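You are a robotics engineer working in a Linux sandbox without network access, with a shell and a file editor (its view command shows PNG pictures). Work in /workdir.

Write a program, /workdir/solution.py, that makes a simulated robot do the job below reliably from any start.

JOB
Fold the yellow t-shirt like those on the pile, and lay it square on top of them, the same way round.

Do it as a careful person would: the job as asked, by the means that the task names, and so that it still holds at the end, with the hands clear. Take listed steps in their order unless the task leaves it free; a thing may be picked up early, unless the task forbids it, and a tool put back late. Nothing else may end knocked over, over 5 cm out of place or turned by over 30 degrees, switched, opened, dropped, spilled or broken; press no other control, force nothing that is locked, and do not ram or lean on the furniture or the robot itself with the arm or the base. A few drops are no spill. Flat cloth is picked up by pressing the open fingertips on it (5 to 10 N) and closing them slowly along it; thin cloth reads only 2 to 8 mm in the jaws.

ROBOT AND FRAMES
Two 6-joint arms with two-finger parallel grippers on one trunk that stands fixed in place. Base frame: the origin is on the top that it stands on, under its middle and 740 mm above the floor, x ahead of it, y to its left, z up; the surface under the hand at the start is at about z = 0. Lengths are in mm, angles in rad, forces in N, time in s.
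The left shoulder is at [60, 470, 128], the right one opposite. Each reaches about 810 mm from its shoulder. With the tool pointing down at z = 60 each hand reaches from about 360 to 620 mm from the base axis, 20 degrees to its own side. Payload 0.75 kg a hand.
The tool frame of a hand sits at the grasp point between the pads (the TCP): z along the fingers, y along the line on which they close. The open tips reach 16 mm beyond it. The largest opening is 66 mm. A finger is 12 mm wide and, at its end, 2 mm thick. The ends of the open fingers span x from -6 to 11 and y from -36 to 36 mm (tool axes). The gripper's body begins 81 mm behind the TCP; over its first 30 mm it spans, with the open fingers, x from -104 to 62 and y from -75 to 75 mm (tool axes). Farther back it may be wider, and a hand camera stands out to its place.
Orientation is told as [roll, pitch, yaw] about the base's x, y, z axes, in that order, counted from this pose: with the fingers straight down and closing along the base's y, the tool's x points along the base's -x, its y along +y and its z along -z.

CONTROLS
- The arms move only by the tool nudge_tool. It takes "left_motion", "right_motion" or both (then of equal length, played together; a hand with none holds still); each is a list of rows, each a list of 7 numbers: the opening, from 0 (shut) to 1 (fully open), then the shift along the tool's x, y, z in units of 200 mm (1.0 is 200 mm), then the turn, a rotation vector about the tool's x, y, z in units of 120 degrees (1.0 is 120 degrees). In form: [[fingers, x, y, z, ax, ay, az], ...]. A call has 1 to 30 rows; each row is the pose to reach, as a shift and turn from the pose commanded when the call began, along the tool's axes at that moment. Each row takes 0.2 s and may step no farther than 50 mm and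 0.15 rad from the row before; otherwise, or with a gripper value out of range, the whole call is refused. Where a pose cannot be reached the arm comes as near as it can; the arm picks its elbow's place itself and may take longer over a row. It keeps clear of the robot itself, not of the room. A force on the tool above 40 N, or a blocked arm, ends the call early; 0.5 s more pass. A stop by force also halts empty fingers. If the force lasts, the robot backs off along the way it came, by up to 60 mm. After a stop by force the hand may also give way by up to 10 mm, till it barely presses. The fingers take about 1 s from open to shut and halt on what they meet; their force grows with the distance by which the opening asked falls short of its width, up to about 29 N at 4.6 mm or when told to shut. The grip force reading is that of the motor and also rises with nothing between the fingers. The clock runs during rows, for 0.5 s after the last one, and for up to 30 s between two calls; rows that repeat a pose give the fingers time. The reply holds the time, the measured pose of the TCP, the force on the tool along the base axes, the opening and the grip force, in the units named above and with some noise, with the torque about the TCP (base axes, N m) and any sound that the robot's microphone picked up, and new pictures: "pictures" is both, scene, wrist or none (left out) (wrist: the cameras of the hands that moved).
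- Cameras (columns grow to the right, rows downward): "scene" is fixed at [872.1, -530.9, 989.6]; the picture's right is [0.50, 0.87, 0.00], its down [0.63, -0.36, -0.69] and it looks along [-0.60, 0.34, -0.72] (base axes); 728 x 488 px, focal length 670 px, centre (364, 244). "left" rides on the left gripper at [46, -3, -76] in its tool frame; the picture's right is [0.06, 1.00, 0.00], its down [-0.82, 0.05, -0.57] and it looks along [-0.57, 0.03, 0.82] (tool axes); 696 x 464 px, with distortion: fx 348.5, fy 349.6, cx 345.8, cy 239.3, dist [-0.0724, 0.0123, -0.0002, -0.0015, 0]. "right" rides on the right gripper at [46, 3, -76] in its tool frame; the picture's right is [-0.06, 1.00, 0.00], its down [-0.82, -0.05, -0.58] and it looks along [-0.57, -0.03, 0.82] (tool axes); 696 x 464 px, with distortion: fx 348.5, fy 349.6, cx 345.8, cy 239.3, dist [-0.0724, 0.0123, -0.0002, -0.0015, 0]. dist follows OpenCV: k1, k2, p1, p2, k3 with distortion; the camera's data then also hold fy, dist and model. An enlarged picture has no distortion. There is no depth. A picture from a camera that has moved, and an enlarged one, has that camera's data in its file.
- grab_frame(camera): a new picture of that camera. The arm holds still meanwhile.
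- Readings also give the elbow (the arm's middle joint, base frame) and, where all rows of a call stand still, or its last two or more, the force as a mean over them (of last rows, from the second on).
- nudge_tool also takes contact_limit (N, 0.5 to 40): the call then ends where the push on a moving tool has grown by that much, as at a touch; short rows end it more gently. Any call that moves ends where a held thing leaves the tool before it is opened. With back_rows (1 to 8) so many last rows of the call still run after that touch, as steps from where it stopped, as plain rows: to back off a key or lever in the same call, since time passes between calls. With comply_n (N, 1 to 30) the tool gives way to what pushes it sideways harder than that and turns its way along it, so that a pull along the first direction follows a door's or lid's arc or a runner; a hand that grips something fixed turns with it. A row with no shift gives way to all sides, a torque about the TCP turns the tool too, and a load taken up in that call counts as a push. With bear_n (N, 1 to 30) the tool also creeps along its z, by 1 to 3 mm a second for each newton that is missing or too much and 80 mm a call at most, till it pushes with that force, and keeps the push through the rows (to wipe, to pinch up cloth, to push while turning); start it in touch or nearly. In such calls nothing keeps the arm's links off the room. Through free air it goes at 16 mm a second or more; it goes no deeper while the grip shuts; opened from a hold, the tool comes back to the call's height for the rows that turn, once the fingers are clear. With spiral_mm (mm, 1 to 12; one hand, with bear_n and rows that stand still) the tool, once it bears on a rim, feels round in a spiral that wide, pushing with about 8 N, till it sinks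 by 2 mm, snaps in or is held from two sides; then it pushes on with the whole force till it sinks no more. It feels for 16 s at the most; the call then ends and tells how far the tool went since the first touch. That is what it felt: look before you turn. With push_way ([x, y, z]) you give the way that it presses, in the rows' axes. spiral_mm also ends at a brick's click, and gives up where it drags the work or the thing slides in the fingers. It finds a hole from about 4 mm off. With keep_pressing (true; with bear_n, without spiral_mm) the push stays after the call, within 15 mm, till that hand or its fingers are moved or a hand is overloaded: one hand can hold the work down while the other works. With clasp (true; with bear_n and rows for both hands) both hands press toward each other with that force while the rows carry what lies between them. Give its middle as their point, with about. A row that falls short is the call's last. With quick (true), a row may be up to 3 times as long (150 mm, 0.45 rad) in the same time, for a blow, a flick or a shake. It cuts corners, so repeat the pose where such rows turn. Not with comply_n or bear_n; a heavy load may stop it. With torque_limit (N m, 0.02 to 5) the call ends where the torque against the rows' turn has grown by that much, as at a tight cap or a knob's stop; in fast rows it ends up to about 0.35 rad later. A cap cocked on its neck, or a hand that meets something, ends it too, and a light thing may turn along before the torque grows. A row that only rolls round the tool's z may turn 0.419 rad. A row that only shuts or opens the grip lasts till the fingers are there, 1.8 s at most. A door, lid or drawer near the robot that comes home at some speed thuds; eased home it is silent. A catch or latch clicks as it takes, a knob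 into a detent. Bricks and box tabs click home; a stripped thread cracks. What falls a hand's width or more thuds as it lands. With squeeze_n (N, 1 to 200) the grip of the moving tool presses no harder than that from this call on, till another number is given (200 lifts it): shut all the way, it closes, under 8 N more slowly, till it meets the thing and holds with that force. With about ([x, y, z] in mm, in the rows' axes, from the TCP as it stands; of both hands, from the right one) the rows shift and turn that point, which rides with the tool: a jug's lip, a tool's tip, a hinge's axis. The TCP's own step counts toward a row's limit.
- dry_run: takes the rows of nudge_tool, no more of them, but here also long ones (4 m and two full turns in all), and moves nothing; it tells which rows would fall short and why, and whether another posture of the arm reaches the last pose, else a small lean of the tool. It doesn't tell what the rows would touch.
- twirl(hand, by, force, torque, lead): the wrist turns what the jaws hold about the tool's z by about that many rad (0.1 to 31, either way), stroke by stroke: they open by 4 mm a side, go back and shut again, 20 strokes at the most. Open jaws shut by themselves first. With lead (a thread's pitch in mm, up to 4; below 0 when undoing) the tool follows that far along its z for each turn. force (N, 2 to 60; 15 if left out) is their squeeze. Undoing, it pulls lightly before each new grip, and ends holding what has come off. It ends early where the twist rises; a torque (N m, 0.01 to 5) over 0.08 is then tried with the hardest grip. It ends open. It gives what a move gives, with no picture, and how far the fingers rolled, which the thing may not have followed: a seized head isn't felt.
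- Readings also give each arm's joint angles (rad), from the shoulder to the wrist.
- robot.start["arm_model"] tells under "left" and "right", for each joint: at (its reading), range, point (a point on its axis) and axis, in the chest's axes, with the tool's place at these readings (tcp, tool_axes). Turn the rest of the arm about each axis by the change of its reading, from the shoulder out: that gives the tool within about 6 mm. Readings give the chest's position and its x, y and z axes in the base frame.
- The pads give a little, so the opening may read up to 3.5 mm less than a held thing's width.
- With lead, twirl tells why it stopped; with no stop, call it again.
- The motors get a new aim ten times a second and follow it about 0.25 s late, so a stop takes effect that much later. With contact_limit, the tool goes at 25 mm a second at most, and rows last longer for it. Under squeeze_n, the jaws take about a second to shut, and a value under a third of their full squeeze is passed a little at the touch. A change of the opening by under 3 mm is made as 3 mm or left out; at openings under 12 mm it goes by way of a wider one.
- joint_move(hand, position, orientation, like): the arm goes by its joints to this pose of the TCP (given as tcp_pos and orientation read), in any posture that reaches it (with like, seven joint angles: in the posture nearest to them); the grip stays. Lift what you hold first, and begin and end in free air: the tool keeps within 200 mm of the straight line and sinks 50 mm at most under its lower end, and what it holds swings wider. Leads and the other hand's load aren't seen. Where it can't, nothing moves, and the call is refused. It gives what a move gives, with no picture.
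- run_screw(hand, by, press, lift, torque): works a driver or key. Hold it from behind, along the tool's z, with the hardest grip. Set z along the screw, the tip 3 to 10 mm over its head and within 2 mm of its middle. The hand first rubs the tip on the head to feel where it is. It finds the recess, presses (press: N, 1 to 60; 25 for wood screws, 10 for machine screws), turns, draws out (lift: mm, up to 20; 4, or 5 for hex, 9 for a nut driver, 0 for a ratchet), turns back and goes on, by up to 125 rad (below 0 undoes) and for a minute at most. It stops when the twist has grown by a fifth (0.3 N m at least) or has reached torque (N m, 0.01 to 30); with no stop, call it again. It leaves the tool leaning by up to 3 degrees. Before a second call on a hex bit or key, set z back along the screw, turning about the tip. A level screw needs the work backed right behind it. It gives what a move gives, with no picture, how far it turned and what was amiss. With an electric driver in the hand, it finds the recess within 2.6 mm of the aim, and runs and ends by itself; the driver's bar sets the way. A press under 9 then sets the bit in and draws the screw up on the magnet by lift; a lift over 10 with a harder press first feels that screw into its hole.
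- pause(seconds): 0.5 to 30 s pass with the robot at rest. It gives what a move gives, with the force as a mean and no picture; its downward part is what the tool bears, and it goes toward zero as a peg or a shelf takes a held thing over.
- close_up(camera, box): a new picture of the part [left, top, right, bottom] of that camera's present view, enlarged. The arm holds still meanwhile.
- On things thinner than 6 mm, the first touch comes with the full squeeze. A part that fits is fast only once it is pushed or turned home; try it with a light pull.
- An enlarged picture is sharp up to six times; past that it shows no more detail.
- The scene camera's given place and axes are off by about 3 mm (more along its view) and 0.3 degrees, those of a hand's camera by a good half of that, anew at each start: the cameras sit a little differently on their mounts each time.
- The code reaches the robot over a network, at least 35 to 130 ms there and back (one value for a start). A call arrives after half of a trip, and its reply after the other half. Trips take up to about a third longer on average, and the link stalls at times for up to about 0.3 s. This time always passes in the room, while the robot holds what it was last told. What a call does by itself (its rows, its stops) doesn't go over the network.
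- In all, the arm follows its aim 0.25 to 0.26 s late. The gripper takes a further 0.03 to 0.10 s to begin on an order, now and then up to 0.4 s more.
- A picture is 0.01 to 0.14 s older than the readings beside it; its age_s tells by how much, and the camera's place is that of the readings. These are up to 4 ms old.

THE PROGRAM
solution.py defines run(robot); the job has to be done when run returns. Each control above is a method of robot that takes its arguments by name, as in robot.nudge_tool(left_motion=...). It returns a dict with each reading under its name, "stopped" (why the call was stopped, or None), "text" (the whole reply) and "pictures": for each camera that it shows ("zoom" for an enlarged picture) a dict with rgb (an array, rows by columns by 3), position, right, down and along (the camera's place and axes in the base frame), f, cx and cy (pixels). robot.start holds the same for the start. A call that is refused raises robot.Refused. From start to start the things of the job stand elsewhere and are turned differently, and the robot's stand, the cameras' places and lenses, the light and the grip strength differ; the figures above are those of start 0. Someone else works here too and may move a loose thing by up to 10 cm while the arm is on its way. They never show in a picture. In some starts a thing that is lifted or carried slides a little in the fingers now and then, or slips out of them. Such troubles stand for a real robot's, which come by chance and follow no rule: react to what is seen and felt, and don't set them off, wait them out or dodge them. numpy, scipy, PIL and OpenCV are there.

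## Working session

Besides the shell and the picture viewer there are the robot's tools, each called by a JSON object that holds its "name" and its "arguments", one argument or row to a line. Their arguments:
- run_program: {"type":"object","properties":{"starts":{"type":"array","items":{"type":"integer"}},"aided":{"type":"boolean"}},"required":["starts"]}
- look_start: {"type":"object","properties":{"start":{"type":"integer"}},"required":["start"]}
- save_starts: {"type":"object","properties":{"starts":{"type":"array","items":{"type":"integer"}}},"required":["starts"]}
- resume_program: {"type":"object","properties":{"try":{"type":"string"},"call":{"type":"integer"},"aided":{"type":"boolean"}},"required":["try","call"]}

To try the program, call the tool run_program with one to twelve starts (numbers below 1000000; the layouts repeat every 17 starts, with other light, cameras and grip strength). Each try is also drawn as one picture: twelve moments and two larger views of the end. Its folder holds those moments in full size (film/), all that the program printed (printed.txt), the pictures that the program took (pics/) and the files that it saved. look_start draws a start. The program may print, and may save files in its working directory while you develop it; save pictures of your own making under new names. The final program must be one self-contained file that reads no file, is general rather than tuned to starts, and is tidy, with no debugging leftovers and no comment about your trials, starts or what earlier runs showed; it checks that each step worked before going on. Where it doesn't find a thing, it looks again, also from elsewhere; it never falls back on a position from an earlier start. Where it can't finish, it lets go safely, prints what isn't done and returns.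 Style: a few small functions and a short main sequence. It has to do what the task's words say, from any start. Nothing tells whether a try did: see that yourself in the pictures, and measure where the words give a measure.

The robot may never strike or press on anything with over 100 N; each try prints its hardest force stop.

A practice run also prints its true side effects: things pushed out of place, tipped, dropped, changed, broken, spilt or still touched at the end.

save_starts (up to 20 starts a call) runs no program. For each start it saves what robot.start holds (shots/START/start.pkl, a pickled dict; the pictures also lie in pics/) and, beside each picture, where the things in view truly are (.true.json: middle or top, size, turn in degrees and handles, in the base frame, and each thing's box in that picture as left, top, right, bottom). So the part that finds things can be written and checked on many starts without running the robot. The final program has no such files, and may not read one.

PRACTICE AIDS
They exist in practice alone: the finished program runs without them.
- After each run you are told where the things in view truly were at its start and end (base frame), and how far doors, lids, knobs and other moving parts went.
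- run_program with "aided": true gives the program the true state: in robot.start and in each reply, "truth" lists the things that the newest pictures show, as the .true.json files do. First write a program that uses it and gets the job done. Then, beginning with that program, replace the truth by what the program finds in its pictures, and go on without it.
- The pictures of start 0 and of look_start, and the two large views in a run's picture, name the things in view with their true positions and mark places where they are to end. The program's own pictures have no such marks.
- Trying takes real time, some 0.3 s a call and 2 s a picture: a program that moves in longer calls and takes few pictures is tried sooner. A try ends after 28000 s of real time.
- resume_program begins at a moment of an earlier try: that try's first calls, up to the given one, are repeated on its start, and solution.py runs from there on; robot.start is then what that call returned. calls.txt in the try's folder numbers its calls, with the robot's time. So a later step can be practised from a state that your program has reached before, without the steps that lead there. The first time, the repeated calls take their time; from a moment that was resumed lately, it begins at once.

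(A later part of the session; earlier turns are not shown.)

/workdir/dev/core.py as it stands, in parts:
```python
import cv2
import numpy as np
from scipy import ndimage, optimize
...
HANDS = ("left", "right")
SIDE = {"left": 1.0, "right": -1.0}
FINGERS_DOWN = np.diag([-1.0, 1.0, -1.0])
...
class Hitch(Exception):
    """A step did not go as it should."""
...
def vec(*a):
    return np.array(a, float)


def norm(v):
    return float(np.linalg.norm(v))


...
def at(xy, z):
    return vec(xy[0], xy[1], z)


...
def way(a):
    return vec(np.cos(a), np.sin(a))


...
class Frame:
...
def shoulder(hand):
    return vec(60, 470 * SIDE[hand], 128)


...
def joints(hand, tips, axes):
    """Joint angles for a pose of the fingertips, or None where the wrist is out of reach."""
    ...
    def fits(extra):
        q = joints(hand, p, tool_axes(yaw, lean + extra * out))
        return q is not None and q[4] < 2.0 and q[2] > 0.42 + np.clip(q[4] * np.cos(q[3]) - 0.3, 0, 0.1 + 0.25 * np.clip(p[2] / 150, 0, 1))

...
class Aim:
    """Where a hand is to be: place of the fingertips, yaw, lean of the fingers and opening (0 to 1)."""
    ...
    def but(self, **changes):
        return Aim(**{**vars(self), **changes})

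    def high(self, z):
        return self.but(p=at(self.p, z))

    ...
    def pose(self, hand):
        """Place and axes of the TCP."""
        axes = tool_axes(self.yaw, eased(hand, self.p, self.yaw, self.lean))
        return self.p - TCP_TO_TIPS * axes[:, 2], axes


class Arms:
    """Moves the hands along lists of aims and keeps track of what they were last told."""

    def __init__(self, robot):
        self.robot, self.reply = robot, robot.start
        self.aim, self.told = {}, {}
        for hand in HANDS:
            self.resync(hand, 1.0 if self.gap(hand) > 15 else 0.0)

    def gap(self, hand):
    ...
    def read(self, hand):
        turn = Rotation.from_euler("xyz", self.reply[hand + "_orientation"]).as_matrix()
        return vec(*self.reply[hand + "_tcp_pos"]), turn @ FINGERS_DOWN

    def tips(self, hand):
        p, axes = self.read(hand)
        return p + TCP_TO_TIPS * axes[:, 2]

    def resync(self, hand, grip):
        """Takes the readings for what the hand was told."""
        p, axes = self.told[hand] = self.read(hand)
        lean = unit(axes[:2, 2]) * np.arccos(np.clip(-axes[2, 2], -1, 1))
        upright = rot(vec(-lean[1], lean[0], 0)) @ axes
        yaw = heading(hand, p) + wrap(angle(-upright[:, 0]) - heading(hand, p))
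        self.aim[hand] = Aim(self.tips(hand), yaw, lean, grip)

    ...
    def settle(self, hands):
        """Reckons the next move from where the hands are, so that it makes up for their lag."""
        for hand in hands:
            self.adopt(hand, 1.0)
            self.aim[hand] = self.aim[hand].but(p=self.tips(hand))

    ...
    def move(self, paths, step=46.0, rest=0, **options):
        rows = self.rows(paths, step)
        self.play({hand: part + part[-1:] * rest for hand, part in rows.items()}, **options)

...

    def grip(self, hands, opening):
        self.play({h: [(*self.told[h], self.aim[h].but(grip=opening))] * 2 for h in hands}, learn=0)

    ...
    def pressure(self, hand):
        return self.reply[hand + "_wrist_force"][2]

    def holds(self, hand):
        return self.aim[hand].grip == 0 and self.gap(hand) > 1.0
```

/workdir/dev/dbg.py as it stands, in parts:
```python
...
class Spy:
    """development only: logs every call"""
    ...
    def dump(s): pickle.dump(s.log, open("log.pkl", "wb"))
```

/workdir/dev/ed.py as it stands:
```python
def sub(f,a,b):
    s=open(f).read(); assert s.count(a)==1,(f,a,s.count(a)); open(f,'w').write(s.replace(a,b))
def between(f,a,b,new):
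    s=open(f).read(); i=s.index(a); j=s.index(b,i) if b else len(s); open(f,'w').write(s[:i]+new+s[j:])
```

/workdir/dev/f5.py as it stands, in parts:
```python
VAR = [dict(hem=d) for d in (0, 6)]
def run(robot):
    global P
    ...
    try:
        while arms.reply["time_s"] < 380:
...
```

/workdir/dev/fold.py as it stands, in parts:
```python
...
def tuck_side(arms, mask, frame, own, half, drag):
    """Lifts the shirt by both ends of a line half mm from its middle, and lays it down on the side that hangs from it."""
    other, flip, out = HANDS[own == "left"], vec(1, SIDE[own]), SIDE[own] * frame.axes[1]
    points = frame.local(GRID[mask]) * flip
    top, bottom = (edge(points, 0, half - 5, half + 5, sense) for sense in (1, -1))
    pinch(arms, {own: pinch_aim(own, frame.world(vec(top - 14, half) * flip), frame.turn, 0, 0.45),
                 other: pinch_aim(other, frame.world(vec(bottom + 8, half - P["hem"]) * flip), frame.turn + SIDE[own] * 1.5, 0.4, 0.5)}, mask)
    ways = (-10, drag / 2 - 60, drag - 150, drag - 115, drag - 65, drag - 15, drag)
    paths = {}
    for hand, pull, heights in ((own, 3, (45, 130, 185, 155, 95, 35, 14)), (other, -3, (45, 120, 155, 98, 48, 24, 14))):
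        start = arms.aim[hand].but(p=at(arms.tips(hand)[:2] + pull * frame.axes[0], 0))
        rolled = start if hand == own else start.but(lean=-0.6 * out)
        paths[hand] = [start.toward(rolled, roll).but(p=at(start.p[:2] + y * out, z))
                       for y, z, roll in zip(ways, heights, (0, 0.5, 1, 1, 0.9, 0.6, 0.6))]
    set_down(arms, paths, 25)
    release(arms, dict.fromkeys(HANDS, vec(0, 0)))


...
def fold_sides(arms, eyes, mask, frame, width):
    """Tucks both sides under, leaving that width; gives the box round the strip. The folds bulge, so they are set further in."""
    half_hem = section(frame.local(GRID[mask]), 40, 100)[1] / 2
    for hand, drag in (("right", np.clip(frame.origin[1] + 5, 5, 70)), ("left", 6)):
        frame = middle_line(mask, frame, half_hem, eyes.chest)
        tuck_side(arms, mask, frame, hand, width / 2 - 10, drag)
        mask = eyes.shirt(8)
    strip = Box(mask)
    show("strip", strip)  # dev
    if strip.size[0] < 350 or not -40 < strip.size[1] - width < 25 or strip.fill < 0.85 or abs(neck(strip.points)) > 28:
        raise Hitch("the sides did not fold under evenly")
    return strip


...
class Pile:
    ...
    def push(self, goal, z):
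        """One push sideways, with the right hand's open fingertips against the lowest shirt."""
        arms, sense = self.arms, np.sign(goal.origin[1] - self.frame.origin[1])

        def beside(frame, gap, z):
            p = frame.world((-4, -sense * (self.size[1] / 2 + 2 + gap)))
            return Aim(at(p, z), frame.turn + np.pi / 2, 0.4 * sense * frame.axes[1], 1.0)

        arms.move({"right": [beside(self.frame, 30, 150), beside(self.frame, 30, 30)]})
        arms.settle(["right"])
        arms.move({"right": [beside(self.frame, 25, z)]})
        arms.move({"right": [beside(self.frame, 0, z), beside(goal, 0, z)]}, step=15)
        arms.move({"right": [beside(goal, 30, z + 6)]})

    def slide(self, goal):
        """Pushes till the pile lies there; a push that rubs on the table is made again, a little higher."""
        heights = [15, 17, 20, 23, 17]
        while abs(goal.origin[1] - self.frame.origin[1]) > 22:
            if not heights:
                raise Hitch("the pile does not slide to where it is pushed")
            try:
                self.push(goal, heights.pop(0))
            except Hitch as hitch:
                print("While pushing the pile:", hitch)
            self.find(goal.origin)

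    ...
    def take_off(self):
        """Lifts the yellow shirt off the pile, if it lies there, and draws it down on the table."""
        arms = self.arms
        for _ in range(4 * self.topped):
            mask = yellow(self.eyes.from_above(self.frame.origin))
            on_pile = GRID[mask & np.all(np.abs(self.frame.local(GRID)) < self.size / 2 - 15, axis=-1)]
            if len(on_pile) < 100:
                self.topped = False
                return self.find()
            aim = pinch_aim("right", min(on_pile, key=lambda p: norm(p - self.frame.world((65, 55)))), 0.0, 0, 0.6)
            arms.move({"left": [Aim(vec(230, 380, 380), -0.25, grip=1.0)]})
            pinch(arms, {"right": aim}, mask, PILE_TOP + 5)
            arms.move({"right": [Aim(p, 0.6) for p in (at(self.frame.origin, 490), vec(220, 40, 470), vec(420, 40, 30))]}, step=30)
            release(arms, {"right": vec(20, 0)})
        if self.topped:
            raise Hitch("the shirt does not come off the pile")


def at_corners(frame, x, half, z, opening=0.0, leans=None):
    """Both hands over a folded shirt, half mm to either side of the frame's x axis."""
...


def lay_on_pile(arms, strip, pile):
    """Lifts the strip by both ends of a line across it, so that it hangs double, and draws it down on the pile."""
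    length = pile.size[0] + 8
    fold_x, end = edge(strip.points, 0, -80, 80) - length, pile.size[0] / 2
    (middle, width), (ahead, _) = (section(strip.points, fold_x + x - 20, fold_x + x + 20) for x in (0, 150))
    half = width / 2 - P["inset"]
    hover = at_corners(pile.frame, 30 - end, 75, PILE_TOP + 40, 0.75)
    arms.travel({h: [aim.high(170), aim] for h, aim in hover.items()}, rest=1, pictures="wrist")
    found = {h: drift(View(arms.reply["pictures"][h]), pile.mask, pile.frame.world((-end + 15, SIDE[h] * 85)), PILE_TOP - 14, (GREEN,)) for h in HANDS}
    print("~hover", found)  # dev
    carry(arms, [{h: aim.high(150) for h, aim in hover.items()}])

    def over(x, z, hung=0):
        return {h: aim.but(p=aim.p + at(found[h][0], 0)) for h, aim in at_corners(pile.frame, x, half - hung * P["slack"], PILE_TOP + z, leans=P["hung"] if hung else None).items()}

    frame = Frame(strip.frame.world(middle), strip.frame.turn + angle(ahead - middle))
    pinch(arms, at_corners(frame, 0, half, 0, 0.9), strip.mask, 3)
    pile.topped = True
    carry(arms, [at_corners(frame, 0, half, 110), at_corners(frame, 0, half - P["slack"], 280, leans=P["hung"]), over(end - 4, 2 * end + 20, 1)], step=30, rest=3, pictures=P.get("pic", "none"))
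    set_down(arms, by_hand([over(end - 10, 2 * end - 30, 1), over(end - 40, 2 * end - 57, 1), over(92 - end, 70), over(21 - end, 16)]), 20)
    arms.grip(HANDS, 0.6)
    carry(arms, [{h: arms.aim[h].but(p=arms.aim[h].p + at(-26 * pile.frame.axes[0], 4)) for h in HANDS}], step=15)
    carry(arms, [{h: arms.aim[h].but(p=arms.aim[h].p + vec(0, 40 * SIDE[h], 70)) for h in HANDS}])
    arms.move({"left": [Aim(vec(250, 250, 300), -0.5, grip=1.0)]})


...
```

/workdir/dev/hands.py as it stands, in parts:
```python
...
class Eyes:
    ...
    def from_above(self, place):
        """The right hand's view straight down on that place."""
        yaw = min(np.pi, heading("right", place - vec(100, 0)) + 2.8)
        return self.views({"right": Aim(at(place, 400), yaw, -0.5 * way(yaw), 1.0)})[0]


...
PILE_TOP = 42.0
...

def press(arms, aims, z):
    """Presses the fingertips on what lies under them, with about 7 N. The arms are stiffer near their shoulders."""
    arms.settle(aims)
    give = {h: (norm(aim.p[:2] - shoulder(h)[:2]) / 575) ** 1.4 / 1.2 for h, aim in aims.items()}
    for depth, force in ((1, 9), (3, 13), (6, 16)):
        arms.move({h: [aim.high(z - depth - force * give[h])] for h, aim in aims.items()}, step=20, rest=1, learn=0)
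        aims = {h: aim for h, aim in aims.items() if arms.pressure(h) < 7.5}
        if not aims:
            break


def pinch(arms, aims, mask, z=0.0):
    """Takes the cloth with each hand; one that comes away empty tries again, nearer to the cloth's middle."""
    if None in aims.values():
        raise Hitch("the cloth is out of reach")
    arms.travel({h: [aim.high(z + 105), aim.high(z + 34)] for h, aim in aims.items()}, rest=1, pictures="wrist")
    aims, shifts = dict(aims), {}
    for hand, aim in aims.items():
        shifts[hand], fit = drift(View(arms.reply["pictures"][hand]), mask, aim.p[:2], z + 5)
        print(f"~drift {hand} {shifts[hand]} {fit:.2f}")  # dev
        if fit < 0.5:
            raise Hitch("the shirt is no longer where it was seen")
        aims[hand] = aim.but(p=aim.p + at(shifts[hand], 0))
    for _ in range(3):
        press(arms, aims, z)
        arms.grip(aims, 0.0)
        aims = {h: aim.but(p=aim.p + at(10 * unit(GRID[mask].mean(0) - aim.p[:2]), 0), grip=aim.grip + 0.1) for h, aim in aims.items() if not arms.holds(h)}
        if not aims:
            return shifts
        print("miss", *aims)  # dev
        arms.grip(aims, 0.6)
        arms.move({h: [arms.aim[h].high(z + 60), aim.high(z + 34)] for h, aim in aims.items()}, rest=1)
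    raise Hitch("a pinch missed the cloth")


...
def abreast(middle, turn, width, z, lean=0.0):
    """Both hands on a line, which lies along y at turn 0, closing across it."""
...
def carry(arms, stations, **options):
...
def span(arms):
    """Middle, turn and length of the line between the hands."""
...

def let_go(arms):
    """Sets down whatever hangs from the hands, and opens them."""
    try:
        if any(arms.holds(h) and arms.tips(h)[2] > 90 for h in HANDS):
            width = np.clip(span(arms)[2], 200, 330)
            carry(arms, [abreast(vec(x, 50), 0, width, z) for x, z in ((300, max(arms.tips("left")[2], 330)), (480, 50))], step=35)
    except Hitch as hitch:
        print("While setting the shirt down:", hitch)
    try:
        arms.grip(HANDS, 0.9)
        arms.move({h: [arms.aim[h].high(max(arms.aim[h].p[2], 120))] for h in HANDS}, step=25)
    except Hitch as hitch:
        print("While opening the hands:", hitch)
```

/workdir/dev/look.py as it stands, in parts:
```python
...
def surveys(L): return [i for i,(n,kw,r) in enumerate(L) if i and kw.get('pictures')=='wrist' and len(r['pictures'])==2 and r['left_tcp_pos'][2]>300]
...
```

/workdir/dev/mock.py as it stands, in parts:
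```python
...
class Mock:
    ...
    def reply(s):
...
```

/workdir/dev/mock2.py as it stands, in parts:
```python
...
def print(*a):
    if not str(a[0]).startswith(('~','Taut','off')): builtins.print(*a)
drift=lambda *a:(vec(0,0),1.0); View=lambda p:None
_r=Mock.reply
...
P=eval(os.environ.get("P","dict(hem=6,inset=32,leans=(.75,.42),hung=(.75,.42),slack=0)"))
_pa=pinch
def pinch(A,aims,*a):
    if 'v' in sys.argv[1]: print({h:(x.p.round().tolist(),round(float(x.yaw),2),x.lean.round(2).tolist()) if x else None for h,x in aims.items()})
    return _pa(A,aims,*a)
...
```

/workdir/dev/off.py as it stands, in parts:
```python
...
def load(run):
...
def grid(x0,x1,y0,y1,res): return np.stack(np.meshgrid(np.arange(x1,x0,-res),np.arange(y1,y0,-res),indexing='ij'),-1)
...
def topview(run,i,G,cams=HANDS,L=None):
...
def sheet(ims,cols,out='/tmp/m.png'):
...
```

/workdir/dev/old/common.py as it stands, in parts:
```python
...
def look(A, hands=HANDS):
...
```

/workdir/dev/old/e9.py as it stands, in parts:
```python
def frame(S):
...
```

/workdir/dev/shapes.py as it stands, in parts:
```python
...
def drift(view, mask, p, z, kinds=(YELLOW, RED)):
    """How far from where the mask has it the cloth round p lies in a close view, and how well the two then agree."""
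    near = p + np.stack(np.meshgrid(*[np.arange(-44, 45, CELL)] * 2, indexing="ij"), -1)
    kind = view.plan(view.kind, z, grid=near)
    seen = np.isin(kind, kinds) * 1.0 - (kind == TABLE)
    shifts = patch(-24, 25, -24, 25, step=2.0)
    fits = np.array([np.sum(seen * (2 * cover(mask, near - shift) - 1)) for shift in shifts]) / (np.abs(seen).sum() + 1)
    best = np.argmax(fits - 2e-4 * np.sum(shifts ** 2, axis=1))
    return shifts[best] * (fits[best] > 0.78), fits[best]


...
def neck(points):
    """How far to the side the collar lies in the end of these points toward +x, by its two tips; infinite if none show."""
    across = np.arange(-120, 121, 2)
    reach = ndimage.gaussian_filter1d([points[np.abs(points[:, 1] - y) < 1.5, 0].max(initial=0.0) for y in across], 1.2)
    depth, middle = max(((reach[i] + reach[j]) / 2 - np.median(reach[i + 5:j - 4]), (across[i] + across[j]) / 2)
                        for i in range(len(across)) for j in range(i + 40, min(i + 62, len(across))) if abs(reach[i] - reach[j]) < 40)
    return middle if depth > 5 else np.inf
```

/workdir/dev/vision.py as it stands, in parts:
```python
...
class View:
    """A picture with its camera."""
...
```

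```bash
cd /workdir/dev; cat > /tmp/e.py <<'EOF'
from ed import *
between('hands.py','def press(','def pinch(','''def press(arms, aims, z):
    """Presses the fingertips lightly on what lies under them. The arms are stiffer near their shoulders."""
    arms.settle(aims)
    give = {h: (norm(aim.p[:2] - shoulder(h)[:2]) / 575) ** 1.4 / 1.2 for h, aim in aims.items()}
    heights = dict.fromkeys(aims, z)
    for least in (12, 10, 8, 8):
        arms.move({h: [aims[h].high(height)] for h, height in heights.items()}, step=20, rest=1, learn=0)
        heights = {h: height - (15 - arms.pressure(h)) * give[h] for h, height in heights.items() if not least < arms.pressure(h) < 20}
        if not heights:
            break


''')
between('hands.py','''    aims, shifts = dict(aims), {}''','''    for _ in range(3):
        press''','''    aims = {h: aim.but(p=aim.p + drift(View(arms.reply["pictures"][h]), mask, aim.p[:2], z + 5)) for h, aim in aims.items()}
''')
sub('hands.py','return shifts','return')
sub('shapes.py','''"""How far from where the mask has it the cloth round p lies in a close view, and how well the two then agree."""''','''"""How far from where the mask has it the cloth round p lies in a close view."""''')
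sub('shapes.py','''    return shifts[best] * (fits[best] > 0.78), fits[best]''','''    print(f"~drift {shifts[best]} {fits[best]:.2f}")  # dev
    if fits[best] < 0.5:
        raise Hitch("the cloth is no longer where it was seen")
    return at(shifts[best] * (fits[best] > 0.78), 0)''')
sub('shapes.py','depth > 5 else','depth > 4 else')
sub('hands.py','''        """The right hand's view straight down on that place."""
''','''        """The right hand's view straight down on that place, with the left one out of its way."""
        aim = self.arms.aim["left"]
        if norm(aim.p - parked("left").p) > 40:
            self.arms.move({"left": [aim.high(max(aim.p[2], 150)), parked("left")]})
''')
sub('core.py','''class Arms:
''','''def parked(hand):
    return Aim(vec(260, 380 * SIDE[hand], 330), -0.25 * SIDE[hand], grip=1.0)


class Arms:
''')
sub('core.py','''    def grip(self, hands, opening):''','''    def untwist(self, hand):
        """Takes a hand whose wrist has turned over, or is about to, back to its usual posture."""
        _, _, _, _, roll, pitch, twist = self.reply[hand + "_joint angles"]
        if pitch * np.cos(roll) < 0.12 or abs(twist) > 3:
            aim = parked(hand)
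            p, axes = aim.pose(hand)
            turn = Rotation.from_matrix(axes @ FINGERS_DOWN).as_euler("xyz")
            like = np.insert(joints(hand, aim.p, axes), 2, 0)
            try:
                self.reply = self.robot.joint_move(hand=hand, position=p.tolist(), orientation=turn.tolist(), like=like.tolist())
            except self.robot.Refused as refusal:
                raise Hitch(f"a move was refused: {refusal}")
            self.resync(hand, 1.0)

    def grip(self, hands, opening):''')
between('hands.py','def let_go(',None,'''def let_go(arms):
    """Sets down whatever hangs from the hands, opens them and lifts them clear."""
    if any(arms.holds(h) and arms.tips(h)[2] > 90 for h in HANDS):
        with suppress(Hitch):
            width = np.clip(span(arms)[2], 200, 330)
            carry(arms, [abreast(vec(x, 50), 0, width, z) for x, z in ((300, max(arms.tips("left")[2], 330)), (480, 50))], step=35)
    for hand in HANDS:
        with suppress(Hitch):
            arms.grip([hand], 0.9)
    for hand in HANDS:
        with suppress(Hitch):
            arms.move({hand: [arms.aim[hand].high(max(arms.aim[hand].p[2], 120))]}, step=25)
        with suppress(Hitch):
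            arms.untwist(hand)
''')
sub('core.py','import cv2\n','from contextlib import suppress\n\nimport cv2\n')
sub('fold.py','''            arms.move({"left": [Aim(vec(230, 380, 380), -0.25, grip=1.0)]})
''','')
sub('fold.py','''    arms.move({"left": [Aim(vec(250, 250, 300), -0.5, grip=1.0)]})
''','')
sub('fold.py','''    print("~hover", found)  # dev
''','')
sub('fold.py','aim.p + at(found[h][0], 0)','aim.p + found[h]')
sub('fold.py','0.4 * sense * frame.axes[1]','0.15 * sense * frame.axes[1]')
sub('fold.py','[15, 17, 20, 23, 17]','[17, 19, 22, 17, 14]')
sub('fold.py','width / 2 - 10, drag','width / 2 - 13, drag')
sub('fold.py','half - P["hem"]','half - 4')
sub('fold.py','pile.size[0] + 8','pile.size[0] + 4')
sub('fold.py','hover = at_corners(pile.frame, 30 - end, 75, PILE_TOP + 40, 0.75)','hover = at_corners(pile.frame, 30 - end, 75, PILE_TOP + 40, 0.75, (0.75, 0.42))')
sub('mock2.py','drift=lambda *a:(vec(0,0),1.0)','drift=lambda *a:vec(0,0,0)')
sub('mock2.py','''[0,0,8]''','''[0,0,14]''')
sub('f5.py','VAR = [dict(hem=d) for d in (0, 6)]','''B = dict(inset=46, leans=(.8, .65), hung=(.8, .65), slack=0)
VAR = [B, {**B, "inset": 40, "slack": 9}]''')
EOF
PYTHONPATH=. python3 /tmp/e.py; P="dict(inset=46,leans=(.8,.65),hung=(.8,.65),slack=0)" python3 mock2.py fpu 2>&1 | cut -c1-150 | grep -v "^--"; echo; P="dict(inset=40,leans=(.8,.65),hung=(.8,.65),slack=9)" python3 mock2.py p | cut -c1-150| grep -v "^--"; grep -h "hover" ../runs/04[23]*/log.txt | grep -o "float64([0-9.]*" | cut -c9-12 | sort | head -4
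cat > f8.py <<'EOF'
def run(robot):
    S = Spy(robot); arms = Arms(S)
    try:
        for h in HANDS:
            arms.move({h: [Aim(vec(420, 200 * SIDE[h], 150), 0, grip=1.0)]})
            arms.reply = dict(arms.reply); arms.reply[h + "_joint angles"] = [0] * 7
            arms.untwist(h); print(h, arms.tips(h).round(), arms.reply[h + "_joint angles"], arms.reply["stopped"])
            arms.move({h: [Aim(vec(300, 300 * SIDE[h], 200), 0, grip=1.0)]}); print(arms.tips(h).round())
    finally: S.dump()
EOF
./b.sh core.py vision.py shapes.py hands.py unfold.py fold.py dbg.py variant.py f8.py
```

```text
call 21 near 2 [ 207. -119.  143.] [ 263. -199.  156.]
call 21 near 2 [ 257. -119.  143.] [ 313. -199.  156.]
call 22 near 2 [ 257. -119.  143.] [ 313. -199.  156.]
call 21 near 2 [ 207. -119.  143.] [ 263. -199.  156.]
call 10 near 2 [469. -62. 158.] [ 203. -108.  162.]

call 21 near 2 [ 207. -113.  143.] [ 263. -202.  156.]
call 21 near 2 [ 257. -113.  143.] [ 313. -202.  156.]
call 22 near 2 [ 257. -113.  143.] [ 313. -202.  156.]
call 21 near 2 [ 207. -113.  143.] [ 263. -202.  156.]
0.94
0.96
0.96
0.97
built
```

{"name": "run_program", "arguments": {
  "starts": [0],
  "aided": true
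}}

```text
start 0: the program ran to its end; ended at 9 s after 6 calls; force stops 0; side effects: none; picture: runs/048_start0/film.png
truly, at the start (base frame, mm): yellow t-shirt middle [262.0, -155.0, 22.0], its own corners (two of the hem, then the upper outer ends) [[236.0, -204.0, 3.0], [261.0, -148.0, 2.0], [325.0, -184.0, 1.0], [156.0, -91.0, 2.0]], the middle of its top edge [276.0, -99.0, 2.0], 22% lying open; folded green t-shirt middle [321.0, -485.0, 31.0], turned -89.0 degrees; folded white t-shirt middle [320.0, -493.0, 10.0], turned -91.0 degrees
truly, at the end (base frame, mm): yellow t-shirt middle [262.0, -155.0, 22.0], its own corners (two of the hem, then the upper outer ends) [[236.0, -204.0, 3.0], [261.0, -148.0, 2.0], [325.0, -184.0, 1.0], [156.0, -91.0, 2.0]], the middle of its top edge [276.0, -99.0, 2.0], 22% lying open; folded green t-shirt middle [321.0, -485.0, 31.0], turned -89.0 degrees; folded white t-shirt middle [320.0, -493.0, 10.0], turned -91.0 degrees; wicker basket middle [590.0, 380.0, 35.0], turned -6.0 degrees
```

```bash
cd /workdir/dev; cut -c1-200 ../runs/048_start0/log.txt | grep -v "  Y"; cat > /tmp/e.py <<'EOF'
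from ed import *
sub('hands.py','''        """The right hand's view straight down on that place, with the left one out of its way."""
        aim = self.arms.aim["left"]
        if norm(aim.p - parked("left").p) > 40:
            self.arms.move({"left": [aim.high(max(aim.p[2], 150)), parked("left")]})
''','''        """The right hand's view straight down on that place."""
        self.arms.park("left")
''')
sub('core.py','''    def untwist(self, hand):''','''    def park(self, hand):
        aim = self.aim[hand]
        if norm(aim.p - parked(hand).p) > 40:
            self.move({hand: [aim.high(max(aim.p[2], 150)), parked(hand)]})

    def untwist(self, hand):''')
sub('fold.py','''        arms.move({"right": [beside(self.frame, 30, 150), beside(self.frame, 30, 30)]})''','''        arms.park("left")
        arms.move({"right": [beside(self.frame, 30, 150), beside(self.frame, 30, 30)]})''')
EOF
PYTHONPATH=. python3 /tmp/e.py; P="dict(inset=46,leans=(.8,.65),hung=(.8,.65),slack=0)" python3 mock2.py p 2>&1 | cut -c1-150 | grep -v "^--"; rm -rf lock; mkdir lock; ./b.sh core.py vision.py shapes.py hands.py unfold.py fold.py dbg.py variant.py f5.py
```

```text
0 start t=0.0 w=0
1 nudge t=1.8 w=1 | l6 [421, 200, 158] F[8, -4, 2] g66.1/0
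2 joint t=3.3 w=2 hand=left position=[260.0, 380.0, 346.0] orientation=[0.0, 0.0, -0.25] like=[-0.4228539261329407, -0.38360915407320295, 0.0, 1.5522865619394117, 0.0, 1.9729152457235846, -0.172853926
## left [263. 379. 327.] [0.422, -0.368, 0.0, 1.55, 0.0, 1.97, 0.175] None
3 nudge t=4.7 w=3 | l4 [297, 303, 219] F[0, 0, 3] g66.1/0
## [297. 303. 203.]
4 nudge t=6.5 w=3 | r6 [417, -202, 165] F[-5, -4, 0] g66.1/0
5 joint t=8.1 w=5 hand=right position=[260.0, -380.0, 346.0] orientation=[0.0, 0.0, 0.25] like=[0.4228539261329407, -0.38360915407320295, 0.0, 1.5522865619394117, 0.0, 1.9729152457235846, 0.1728539261
## right [ 263. -378.  327.] [0.424, -0.368, 0.0, 1.553, 0.0, 1.967, 0.173] None
6 nudge t=9.4 w=5 | r4 [298, -303, 221] F[1, 0, 3] g66.1/0
## [ 298. -303.  205.]
built
```

```bash
cd /workdir/dev; cat > /tmp/e.py <<'EOF'
from ed import *
between('core.py','''            aim = parked(hand)
            p, axes''','''            except self.robot.Refused as refusal:
                raise Hitch(f"a move was refused: {refusal}")
            self.resync''','''            p, axes = parked(hand).pose(hand)
            turn = Rotation.from_matrix(axes @ FINGERS_DOWN).as_euler("xyz")
            try:
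                self.reply = self.robot.joint_move(hand=hand, position=p.tolist(), orientation=turn.tolist(), like=USUAL_POSTURE)
''')
sub('core.py','HULL = ','USUAL_POSTURE = [0.4, -0.4, 0.0, 1.5, 0.0, 2.0, 0.2]\nHULL = ')
EOF
PYTHONPATH=. python3 /tmp/e.py; rm -rf lock; mkdir lock; ./b.sh core.py vision.py shapes.py hands.py unfold.py fold.py dbg.py variant.py f5.py
```

```text
built
```

{"name": "run_program", "arguments": {
  "starts": [700,701,702,703,704,705,706,707,708,709,710,711],
  "aided": true
}}

```text
start 700: the program ran to its end; ended at 520 s after 196 calls; force stops 0; side effects: child tee is still touched; picture: runs/049_start700/film.png
truly, at the start (base frame, mm): yellow t-shirt middle [286.0, -7.0, 22.0], its own corners (two of the hem, then the upper outer ends) [[253.0, -51.0, 3.0], [287.0, 0.0, 2.0], [344.0, -47.0, 1.0], [194.0, 74.0, 2.0]], the middle of its top edge [310.0, 45.0, 2.0], 22% lying open; folded green t-shirt middle [321.0, -335.0, 31.0], turned -89.0 degrees; folded white t-shirt middle [320.0, -343.0, 10.0], turned -91.0 degrees
truly, at the end (base frame, mm): yellow t-shirt middle [389.0, -4.0, 7.0], its own corners (two of the hem, then the upper outer ends) [[168.0, 115.0, 2.0], [203.0, -100.0, 2.0], [501.0, -5.0, 1.0], [518.0, 136.0, 15.0]], the middle of its top edge [582.0, -26.0, 2.0], 67% lying open; folded white t-shirt middle [321.0, -338.0, 10.0], turned -94.0 degrees; folded green t-shirt middle [320.0, -335.0, 31.0], turned -93.0 degrees

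start 701: the program ran to its end; ended at 521 s after 201 calls; force stops 0; side effects: none; picture: runs/049_start701/film.png
truly, at the start (base frame, mm): yellow t-shirt middle [271.0, -46.0, 22.0], its own corners (two of the hem, then the upper outer ends) [[220.0, -70.0, 3.0], [275.0, -40.0, 2.0], [304.0, -108.0, 1.0], [227.0, 69.0, 2.0]], the middle of its top edge [317.0, -11.0, 2.0], 22% lying open; folded green t-shirt middle [321.0, -385.0, 31.0], turned -89.0 degrees; folded white t-shirt middle [320.0, -393.0, 10.0], turned -91.0 degrees
truly, at the end (base frame, mm): yellow t-shirt middle [345.0, 38.0, 7.0], its own corners (two of the hem, then the upper outer ends) [[489.0, -161.0, 2.0], [546.0, 72.0, 2.0], [332.0, 232.0, 1.0], [211.0, -136.0, 10.0]], the middle of its top edge [209.0, 127.0, 6.0], 78% lying open; folded green t-shirt middle [332.0, -385.0, 31.0], turned -88.0 degrees; folded white t-shirt middle [334.0, -385.0, 10.0], turned -89.0 degrees; wicker basket middle [590.0, 480.0, 35.0], turned -6.0 degrees

start 702: the program ran to its end; ended at 524 s after 207 calls; force stops 0; side effects: none; picture: runs/049_start702/film.png
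truly, at the start (base frame, mm): yellow t-shirt middle [363.0, -119.0, 22.0], its own corners (two of the hem, then the upper outer ends) [[333.0, -166.0, 3.0], [363.0, -112.0, 2.0], [424.0, -153.0, 1.0], [264.0, -46.0, 2.0]], the middle of its top edge [383.0, -64.0, 2.0], 22% lying open; folded green t-shirt middle [321.0, -485.0, 31.0], turned -89.0 degrees
truly, at the end (base frame, mm): yellow t-shirt middle [305.0, 19.0, 6.0], its own corners (two of the hem, then the upper outer ends) [[490.0, 168.0, 4.0], [498.0, -119.0, 10.0], [208.0, -225.0, 21.0], [203.0, 258.0, 8.0]], the middle of its top edge [262.0, 25.0, 6.0], 76% lying open; wicker basket middle [590.0, 380.0, 35.0], turned -6.0 degrees; folded green t-shirt middle [337.0, -489.0, 31.0], turned -89.0 degrees

start 703: the program ran to its end; ended at 521 s after 211 calls; force stops 0; side effects: child tee is still touched; picture: runs/049_start703/film.png
truly, at the start (base frame, mm): yellow t-shirt middle [347.0, 53.0, 22.0], its own corners (two of the hem, then the upper outer ends) [[308.0, 13.0, 3.0], [349.0, 60.0, 2.0], [400.0, 7.0, 1.0], [266.0, 145.0, 2.0]], the middle of its top edge [378.0, 102.0, 2.0], 22% lying open; folded green t-shirt middle [321.0, -335.0, 31.0], turned -89.0 degrees; folded white t-shirt middle [320.0, -343.0, 10.0], turned -91.0 degrees
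truly, at the end (base frame, mm): yellow t-shirt middle [310.0, -39.0, 10.0], its own corners (two of the hem, then the upper outer ends) [[479.0, 21.0, 9.0], [484.0, -189.0, 1.0], [250.0, -171.0, 20.0], [173.0, 108.0, 6.0]], the middle of its top edge [281.0, -22.0, 9.0], 60% lying open; folded green t-shirt middle [316.0, -339.0, 31.0], turned -99.0 degrees; folded white t-shirt middle [316.0, -344.0, 10.0], turned -98.0 degrees

start 704: the program ran to its end; ended at 525 s after 185 calls; force stops 0; side effects: none; picture: runs/049_start704/film.png
truly, at the start (base frame, mm): yellow t-shirt middle [311.0, -46.0, 22.0], its own corners (two of the hem, then the upper outer ends) [[278.0, -91.0, 3.0], [311.0, -39.0, 2.0], [369.0, -84.0, 1.0], [216.0, 33.0, 2.0]], the middle of its top edge [333.0, 7.0, 2.0], 21% lying open; folded green t-shirt middle [321.0, -335.0, 31.0], turned -89.0 degrees; folded white t-shirt middle [320.0, -343.0, 10.0], turned -91.0 degrees
truly, at the end (base frame, mm): yellow t-shirt middle [368.0, 64.0, 14.0], its own corners (two of the hem, then the upper outer ends) [[230.0, -56.0, 2.0], [491.0, -83.0, 10.0], [517.0, 169.0, 1.0], [205.0, 120.0, 1.0]], the middle of its top edge [425.0, 160.0, 2.0], 51% lying open; folded green t-shirt middle [317.0, -332.0, 31.0], turned -94.0 degrees; folded white t-shirt middle [318.0, -337.0, 10.0], turned -95.0 degrees

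start 705: the program ran to its end; ended at 520 s after 196 calls; force stops 1, the hardest at 40 N; side effects: child tee is still touched; picture: runs/049_start705/film.png
truly, at the start (base frame, mm): yellow t-shirt middle [348.0, -79.0, 22.0], its own corners (two of the hem, then the upper outer ends) [[302.0, -110.0, 3.0], [351.0, -73.0, 2.0], [390.0, -135.0, 1.0], [287.0, 28.0, 2.0]], the middle of its top edge [388.0, -37.0, 2.0], 22% lying open; folded green t-shirt middle [371.0, -485.0, 31.0], turned -89.0 degrees; folded white t-shirt middle [370.0, -493.0, 10.0], turned -91.0 degrees
truly, at the end (base frame, mm): yellow t-shirt middle [635.0, -30.0, 351.0], its own corners (two of the hem, then the upper outer ends) [[584.0, 107.0, 154.0], [627.0, -147.0, 135.0], [664.0, -183.0, 403.0], [628.0, 179.0, 471.0]], the middle of its top edge [653.0, -56.0, 464.0], 19% lying open

start 706: the program ran to its end; ended at 525 s after 194 calls; force stops 0; side effects: child tee is still touched; picture: runs/049_start706/film.png
truly, at the start (base frame, mm): yellow t-shirt middle [260.0, 65.0, 22.0], its own corners (two of the hem, then the upper outer ends) [[217.0, 30.0, 3.0], [263.0, 72.0, 2.0], [308.0, 14.0, 1.0], [189.0, 166.0, 2.0]], the middle of its top edge [296.0, 111.0, 2.0], 22% lying open; folded green t-shirt middle [321.0, -335.0, 31.0], turned -89.0 degrees; folded white t-shirt middle [320.0, -343.0, 10.0], turned -91.0 degrees
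truly, at the end (base frame, mm): yellow t-shirt middle [420.0, 23.0, 266.0], its own corners (two of the hem, then the upper outer ends) [[414.0, 150.0, 493.0], [418.0, -112.0, 476.0], [362.0, -126.0, 133.0], [437.0, 192.0, 136.0]], the middle of its top edge [422.0, 37.0, 70.0], 14% lying open

start 707: the program ran to its end; ended at 522 s after 196 calls; force stops 0; side effects: child tee is still touched; picture: runs/049_start707/film.png
truly, at the start (base frame, mm): yellow t-shirt middle [296.0, -108.0, 22.0], its own corners (two of the hem, then the upper outer ends) [[258.0, -149.0, 3.0], [297.0, -101.0, 2.0], [349.0, -152.0, 1.0], [211.0, -19.0, 2.0]], the middle of its top edge [324.0, -58.0, 2.0], 22% lying open; folded green t-shirt middle [321.0, -435.0, 31.0], turned -89.0 degrees; folded white t-shirt middle [320.0, -443.0, 10.0], turned -91.0 degrees
truly, at the end (base frame, mm): yellow t-shirt middle [385.0, 21.0, 12.0], its own corners (two of the hem, then the upper outer ends) [[206.0, 38.0, 4.0], [208.0, -13.0, 4.0], [540.0, -33.0, 38.0], [410.0, 31.0, 1.0]], the middle of its top edge [544.0, 5.0, 2.0], 62% lying open; folded white t-shirt middle [323.0, -439.0, 10.0], turned -93.0 degrees; folded green t-shirt middle [323.0, -436.0, 31.0], turned -93.0 degrees

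start 708: the program ran to its end; ended at 407 s after 159 calls; force stops 0; side effects: none; picture: runs/049_start708/film.png
truly, at the start (base frame, mm): yellow t-shirt middle [339.0, -167.0, 22.0], its own corners (two of the hem, then the upper outer ends) [[305.0, -211.0, 3.0], [340.0, -160.0, 2.0], [397.0, -207.0, 1.0], [247.0, -85.0, 2.0]], the middle of its top edge [364.0, -115.0, 2.0], 21% lying open; folded green t-shirt middle [371.0, -485.0, 31.0], turned -89.0 degrees; folded white t-shirt middle [370.0, -493.0, 10.0], turned -91.0 degrees
truly, at the end (base frame, mm): yellow t-shirt middle [355.0, -497.0, 56.0], its own corners (two of the hem, then the upper outer ends) [[405.0, -458.0, 46.0], [385.0, -575.0, 58.0], [441.0, -491.0, 44.0], [409.0, -497.0, 58.0]], the middle of its top edge [484.0, -504.0, 45.0], 32% lying open; folded green t-shirt middle [369.0, -481.0, 31.0], turned -97.0 degrees; folded white t-shirt middle [370.0, -486.0, 10.0], turned -97.0 degrees

start 709: the program ran to its end; ended at 522 s after 202 calls; force stops 0; side effects: none; picture: runs/049_start709/film.png
truly, at the start (base frame, mm): yellow t-shirt middle [381.0, -156.0, 22.0], its own corners (two of the hem, then the upper outer ends) [[336.0, -189.0, 3.0], [384.0, -149.0, 2.0], [425.0, -210.0, 1.0], [314.0, -52.0, 2.0]], the middle of its top edge [419.0, -112.0, 2.0], 22% lying open; folded green t-shirt middle [371.0, -485.0, 31.0], turned -89.0 degrees; folded white t-shirt middle [370.0, -493.0, 10.0], turned -91.0 degrees
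truly, at the end (base frame, mm): yellow t-shirt middle [407.0, 23.0, 6.0], its own corners (two of the hem, then the upper outer ends) [[192.0, 144.0, 12.0], [184.0, -44.0, 4.0], [523.0, 19.0, 1.0], [504.0, 223.0, 3.0]], the middle of its top edge [596.0, -10.0, 2.0], 71% lying open; wicker basket middle [640.0, 380.0, 35.0], turned -6.0 degrees

start 710: the program ran to its end; ended at 521 s after 195 calls; force stops 0; side effects: tee pile was pushed out of place; picture: runs/049_start710/film.png
truly, at the start (base frame, mm): yellow t-shirt middle [367.0, -168.0, 22.0], its own corners (two of the hem, then the upper outer ends) [[326.0, -206.0, 3.0], [369.0, -161.0, 2.0], [417.0, -217.0, 1.0], [289.0, -73.0, 2.0]], the middle of its top edge [400.0, -121.0, 2.0], 21% lying open; folded green t-shirt middle [321.0, -485.0, 31.0], turned -89.0 degrees; folded white t-shirt middle [320.0, -493.0, 10.0], turned -91.0 degrees
truly, at the end (base frame, mm): yellow t-shirt middle [424.0, -2.0, 8.0], its own corners (two of the hem, then the upper outer ends) [[197.0, 38.0, 2.0], [209.0, -79.0, 7.0], [521.0, 46.0, 1.0], [558.0, -15.0, 9.0]], the middle of its top edge [616.0, 9.0, 2.0], 53% lying open; folded green t-shirt middle [330.0, -223.0, 31.0], turned -91.0 degrees; folded white t-shirt middle [332.0, -229.0, 10.0], turned -90.0 degrees

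start 711: the program ran to its end; ended at 522 s after 197 calls; force stops 1, the hardest at 40 N; side effects: child tee is still touched; picture: runs/049_start711/film.png
truly, at the start (base frame, mm): yellow t-shirt middle [329.0, -153.0, 22.0], its own corners (two of the hem, then the upper outer ends) [[278.0, -175.0, 3.0], [334.0, -148.0, 2.0], [360.0, -216.0, 1.0], [289.0, -37.0, 2.0]], the middle of its top edge [376.0, -120.0, 2.0], 22% lying open; folded green t-shirt middle [321.0, -485.0, 31.0], turned -89.0 degrees; wicker basket middle [590.0, 380.0, 35.0], turned -6.0 degrees
truly, at the end (base frame, mm): yellow t-shirt middle [431.0, -6.0, 5.0], its own corners (two of the hem, then the upper outer ends) [[205.0, 148.0, 11.0], [212.0, -160.0, 2.0], [486.0, -169.0, 1.0], [564.0, 133.0, 10.0]], the middle of its top edge [622.0, -6.0, 2.0], 88% lying open; folded green t-shirt middle [324.0, -490.0, 31.0], turned -94.0 degrees; folded white t-shirt middle [325.0, -495.0, 10.0], turned -94.0 degrees
```

```bash
cd /workdir/dev; python3 sum.py 049; python3 stops.py 049 | cut -c1-170; python3 pu.py 049 | tr '\n' ' '; python3 pr.py 049 | head -2; rm -f /tmp/m.png; python3 topm.py 049
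```

```text
700: |h00T375 |p h00T365 |h00 !40:held-l |h10UT287 |0.8p V 1@70 strip[394 188] 0.0 0.97 [12, 20, 4, 10] n7 top[230 210] 0.1 0.98 [17, 5, 5, 11] n-8 off [-11 -2 -11 17] [0 0 0 0] c0.06 END111:is not of the pile's size+has something sticking out |h00T383 |p h06UT293 |0.5p h09T281 |0.5p V 1@187 END
701: |h00 !6:held-r |h00T308 |h00T351 |p h09 mLT323 |0.5p V 0@62 strip[412 195] 0.05 0.97 [23, 13, 2, 14] n4 top[240 204] 0.02 0.98 [14, 1, 4, 9] n1 off [-13 7 -22 7] [0 -0 0 -0] c0.06 END104:has something sticking out |h00T421 |p h00T409 |h01T231 |p h00T479 |h00T319 |4.0p h05U END
702: |h00T383 |h10T283 |0.6p V 0@34 strip[425 173] 0.0 0.97 [4, 10, 2, 12] n13 top[236 196] 0.12 0.98 [7, 8, 3, 14] n-1 off [-13 2 -18 -9] [0 0 0 0] c0.25 END75:is not smooth |p h00T339 |p h10U mRT270 |p h00T420 |h00T316 |1.8p h06UT298 |2.0p h00T426 |h10 END
703: |h00 mRT287 |p h05UT455 |h00T318 |1.5p h06UT281 |0.8p V 0@92 mR strip[412 192] 0.0 1.0 [6, 8, 8, 12] n20 top[231 221] 0.0 0.98 [4, 14, 2, 12] n36 off [-11 -1 -24 20] [0 0 0 0] c0.04 END139:is not of the pile's size+is off the pile's edges+has |p h00T394 |h07T285 |p h00T266 |h09 END
704: |h00T298 |p h06UT382 |h10UT286 |0.7p V 1@69 strip[421 173] -0.02 0.99 [18, 5, 2, 15] n-2 top[236 175] -0.1 0.99 [11, 3, 2, 7] n-5 off [-8 7 -6 -10] [0 0 0 8] c0.06 top[236 175] -0.23 0.99 [10, 4, 3, 7] n-3 off [-9 2 6 -4] [0 -0 -0 13] c0.06 GOOD |h00T366 |p h00T366 |h00T311 |p h07U END
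705: |h00 mR !11:the cloth slipped from a hand |h09T410 |h09T305 |0.4p V 1@47 strip[422 184] -0.03 0.97 [11, 19, 3, 16] n-1 END85:a hand fell short |p h00 !104:force-l |p h07T346 |p h00T329 |h07UT306 |p h07UT283 |1.4p h00T357 END
706: |h00T334 |h08T275 |1.1p h10T275 |0.7p V 0@45 strip[424 180] 0.02 0.98 [9, 11, 2, 14] n-5 top[233 188] 0.09 0.98 [13, 3, 4, 11] n-13 off [-8 0 0 3] [0 -0 0 -0] c0.07 END87:has something sticking out |h00T298 |p h00T369 |h08UT315 |1.2p h08T310 |1.2p h05T317 |p h10 END
707: |h00T370 |p h00T372 |h09UT310 |0.6p V 0@61 strip[412 184] 0.0 0.99 [20, 11, 2, 12] n-8 top[223 187] 0.02 0.99 [13, 2, 2, 8] n-2 off [-7 -6 -9 -6] [0 -0 0 1] c0.04 END104:has something sticking out |p h00T307 |p h00T416 |h05T308 |p h00T421 |h10T282 END
708: |h00 mLT234 !16:held-l |h00T270 |p h01 mRT306 |h00T486 |h00T326 |h09T280 |2.5p h10T296 |0.8p V 1@111 strip[406 179] -0.03 0.99 [4, 4, 7, 16] n-6 top[229 197] -0.05 0.99 [6, 3, 2, 10] n6 off [-5 3 -14 -0] [0 0 0 0] c0.05 top[230 196] -0.16 0.99 [7, 4, 2, 9] n6 off [-8 1 -7 7] [0 0 0 0] c0.06 GOOD
709: |h00 mLT278 |p h00T321 |h10T297 |0.5p V 1@50 strip[418 181] -0.05 0.99 [6, 6, 2, 9] n4 top[229 192] 0.0 0.99 [8, 3, 4, 10] n12 off [-12 -4 -3 7] [0 0 0 0] c0.05 top[231 190] 0.0 0.99 [4, 6, 4, 10] n11 off [-9 1 -5 5] [0 0 0 0] c0.08 GOOD |h00T337 |p h08UT260 |2.7p h09T296 |0.9p h01T331 |h09T295 |0.4p V 0@190 END
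710: |h00T294 |p h03T239 |p h00T477 |h10T309 |0.7p V 1@62 strip[425 188] 0.02 0.99 [16, 3, 2, 11] n7 top[228 204] 0.02 0.99 [7, 7, 2, 9] n4 off [-6 -3 -5 13] [0 0 0 0] c0.07 top[229 202] -0.12 0.99 [9, 8, 3, 8] n6 off [-5 -1 -8 9] [0 0 0 0] c0.11 GOOD |p h00T407 |p h02T368 |p h09T308 |0.4p V 0@166 strip[421 183] 0.05 1.0 [6, 4, 6, 12] n1 END
711: |h00T279 |p h08UT322 |0.7 h08U !43:force-r |0.7 h06U mLT316 |0.7p V 0@78 strip[408 181] 0.0 1.0 [16, 6, 4, 8] n4 top[235 198] -0.02 0.93 [9, 17, 4, 17] n19 off [-13 1 -15 2] [0 -0 0 -0] c0.06 END119:has something sticking out+does not show its collar i |p h00T381 |p h00T383 |p h09T316 |p h00 !188:held-l |0.4p V 1@193 END
705 84 l 23/26 tips [ 507 -191  274] z [ 6 -8  2] q [  9  10   6  25   2 -30] other [ 500 -281  294] joint 6 at its end (1 is at the shoulder); short b
705 85 l 1/20 tips [ 508 -187  280] z [ 5 -8  2] q [  9  10   6  25   2 -30] other [ 500 -281  294] joint 6 at its end (1 is at the shoulder); short b
705 104 l 8/15 tips [362  29 298] z [ 2 -4 -9] q [10  6  8  1 15 -4] other [ 385 -231  224] F[0 0 0]
711 43 r 4/4 tips [175 -85 -10] z [  0   0 -10] q [13  3 19  0 10 -3] other [195 177  20] F[-1 -1  4]
700 +z16>16F6s0 -z17>8F8s0 701 +z18>15F6s0 -z17>8F6s0 702 +z17>15F5s0 -z17>11F6s0 703 +z17>18F7s0 -z17>6F7s0 704 +z16>13F6s0 -z17>9F8s0 705 +z17>18F6s0 -z17>7F7s0 706 +z16>14F5s0 -z17>8F8s0 707 +z17>15F5s0 -z16>10F7s0 708 +z15>19F7s0 -z17>6F7s0 709 +z16>16F6s0 -z18>14F6s0 710 +z18>16F5s0 -z16>10F7s0 +z16>15F5s0 711 +z16>19F5s0 -z17>9F6s0 291
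first press pct [ 2.5  5.5  8.1 10.5 13.9 16.7] closed [ 8.4 10.4 11.8 12.9 14.  15.4]
```

View /tmp/m.png

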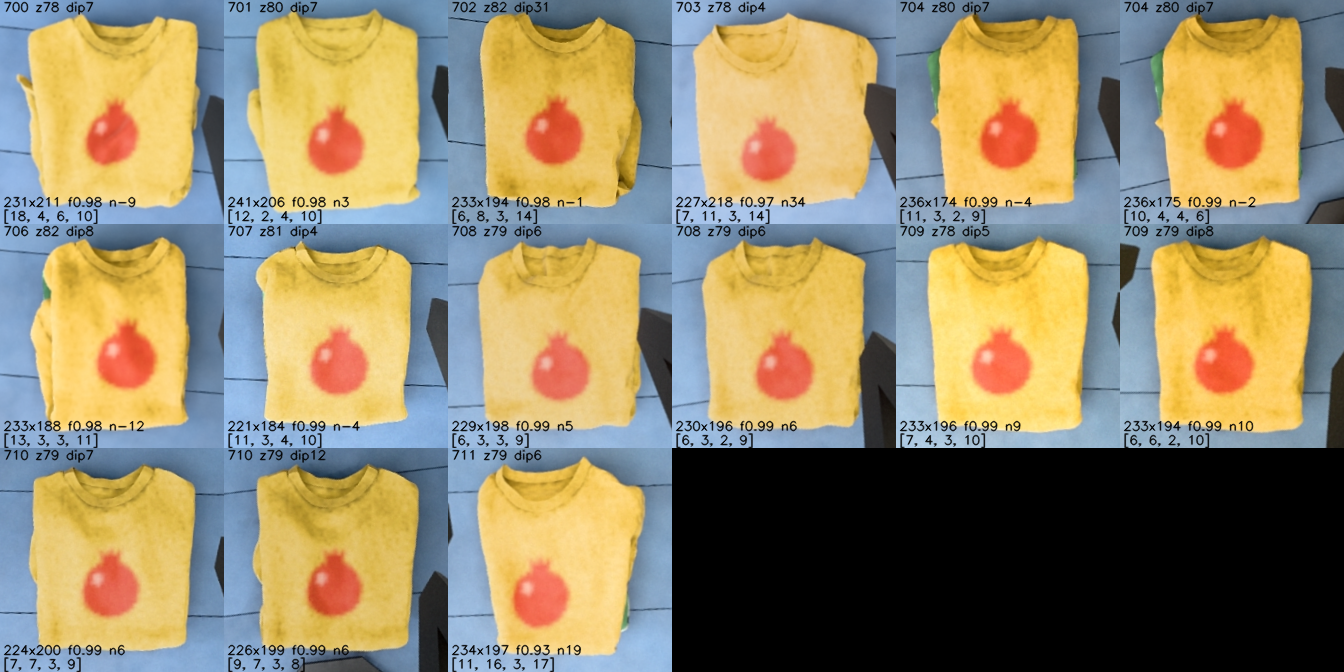

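```bash
cd /workdir/dev; cat > st2.py <<'EOF'
"""st2.py RUN start[.cycle]... : flat, one side, strip; two cycles per row"""
exec(open('/workdir/dev/look.py').read())
R=float(os.environ.get('R',2.2)); rows=[]
for a_ in sys.argv[2:]:
    s,_,c=a_.partition('.'); run=f'{sys.argv[1]}_start{s}'; L=load(run); V=[l.split() for l in open(f'/workdir/runs/{run}/log.txt') if l.startswith('## V')]; n=int(V[int(c or 0)][-1])
    S=[i for i in surveys(L) if n<=i][:3]
    for k,(i,j) in enumerate(zip(S,S[1:]+[S[-1]])):
        G=grid(150,660,*((-260,290),(-150,290),(-130,130))[k],R); m=topview(run,i,G,L=L); res=R
        for _,kw,r in L[i:j]:
            for h,c in zip(HANDS,((255,0,0),(0,140,0))):
                M=kw.get(h+'_motion')
                if M and len(M)==2 and M[0][0] in (0,.3) and np.abs(np.array(M)[:,1:]).max()<1e-6 and r[h+'_tcp_pos'][2]<60:
                    ax=Rotation.from_euler('xyz',r[h+'_orientation']).as_matrix()@FINGERS_DOWN; p=vec(*r[h+'_tcp_pos'])+16*ax[:,2]
                    if M[0][0]==0: cv2.line(m,*[tuple(int(x) for x in (G[0,0]-q[:2])[::-1]/res) for q in (p-16*ax[:,1],p+16*ax[:,1])],c,2,cv2.LINE_AA)
        rows.append(m)
rows=[np.hstack(rows[i:i+3]) for i in range(0,len(rows),3)]
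sheet(rows,2)
EOF
rm -f /tmp/m.png; python3 st2.py 049 700 701 703 704 706 707 710 711
```

```text
(no output)
```

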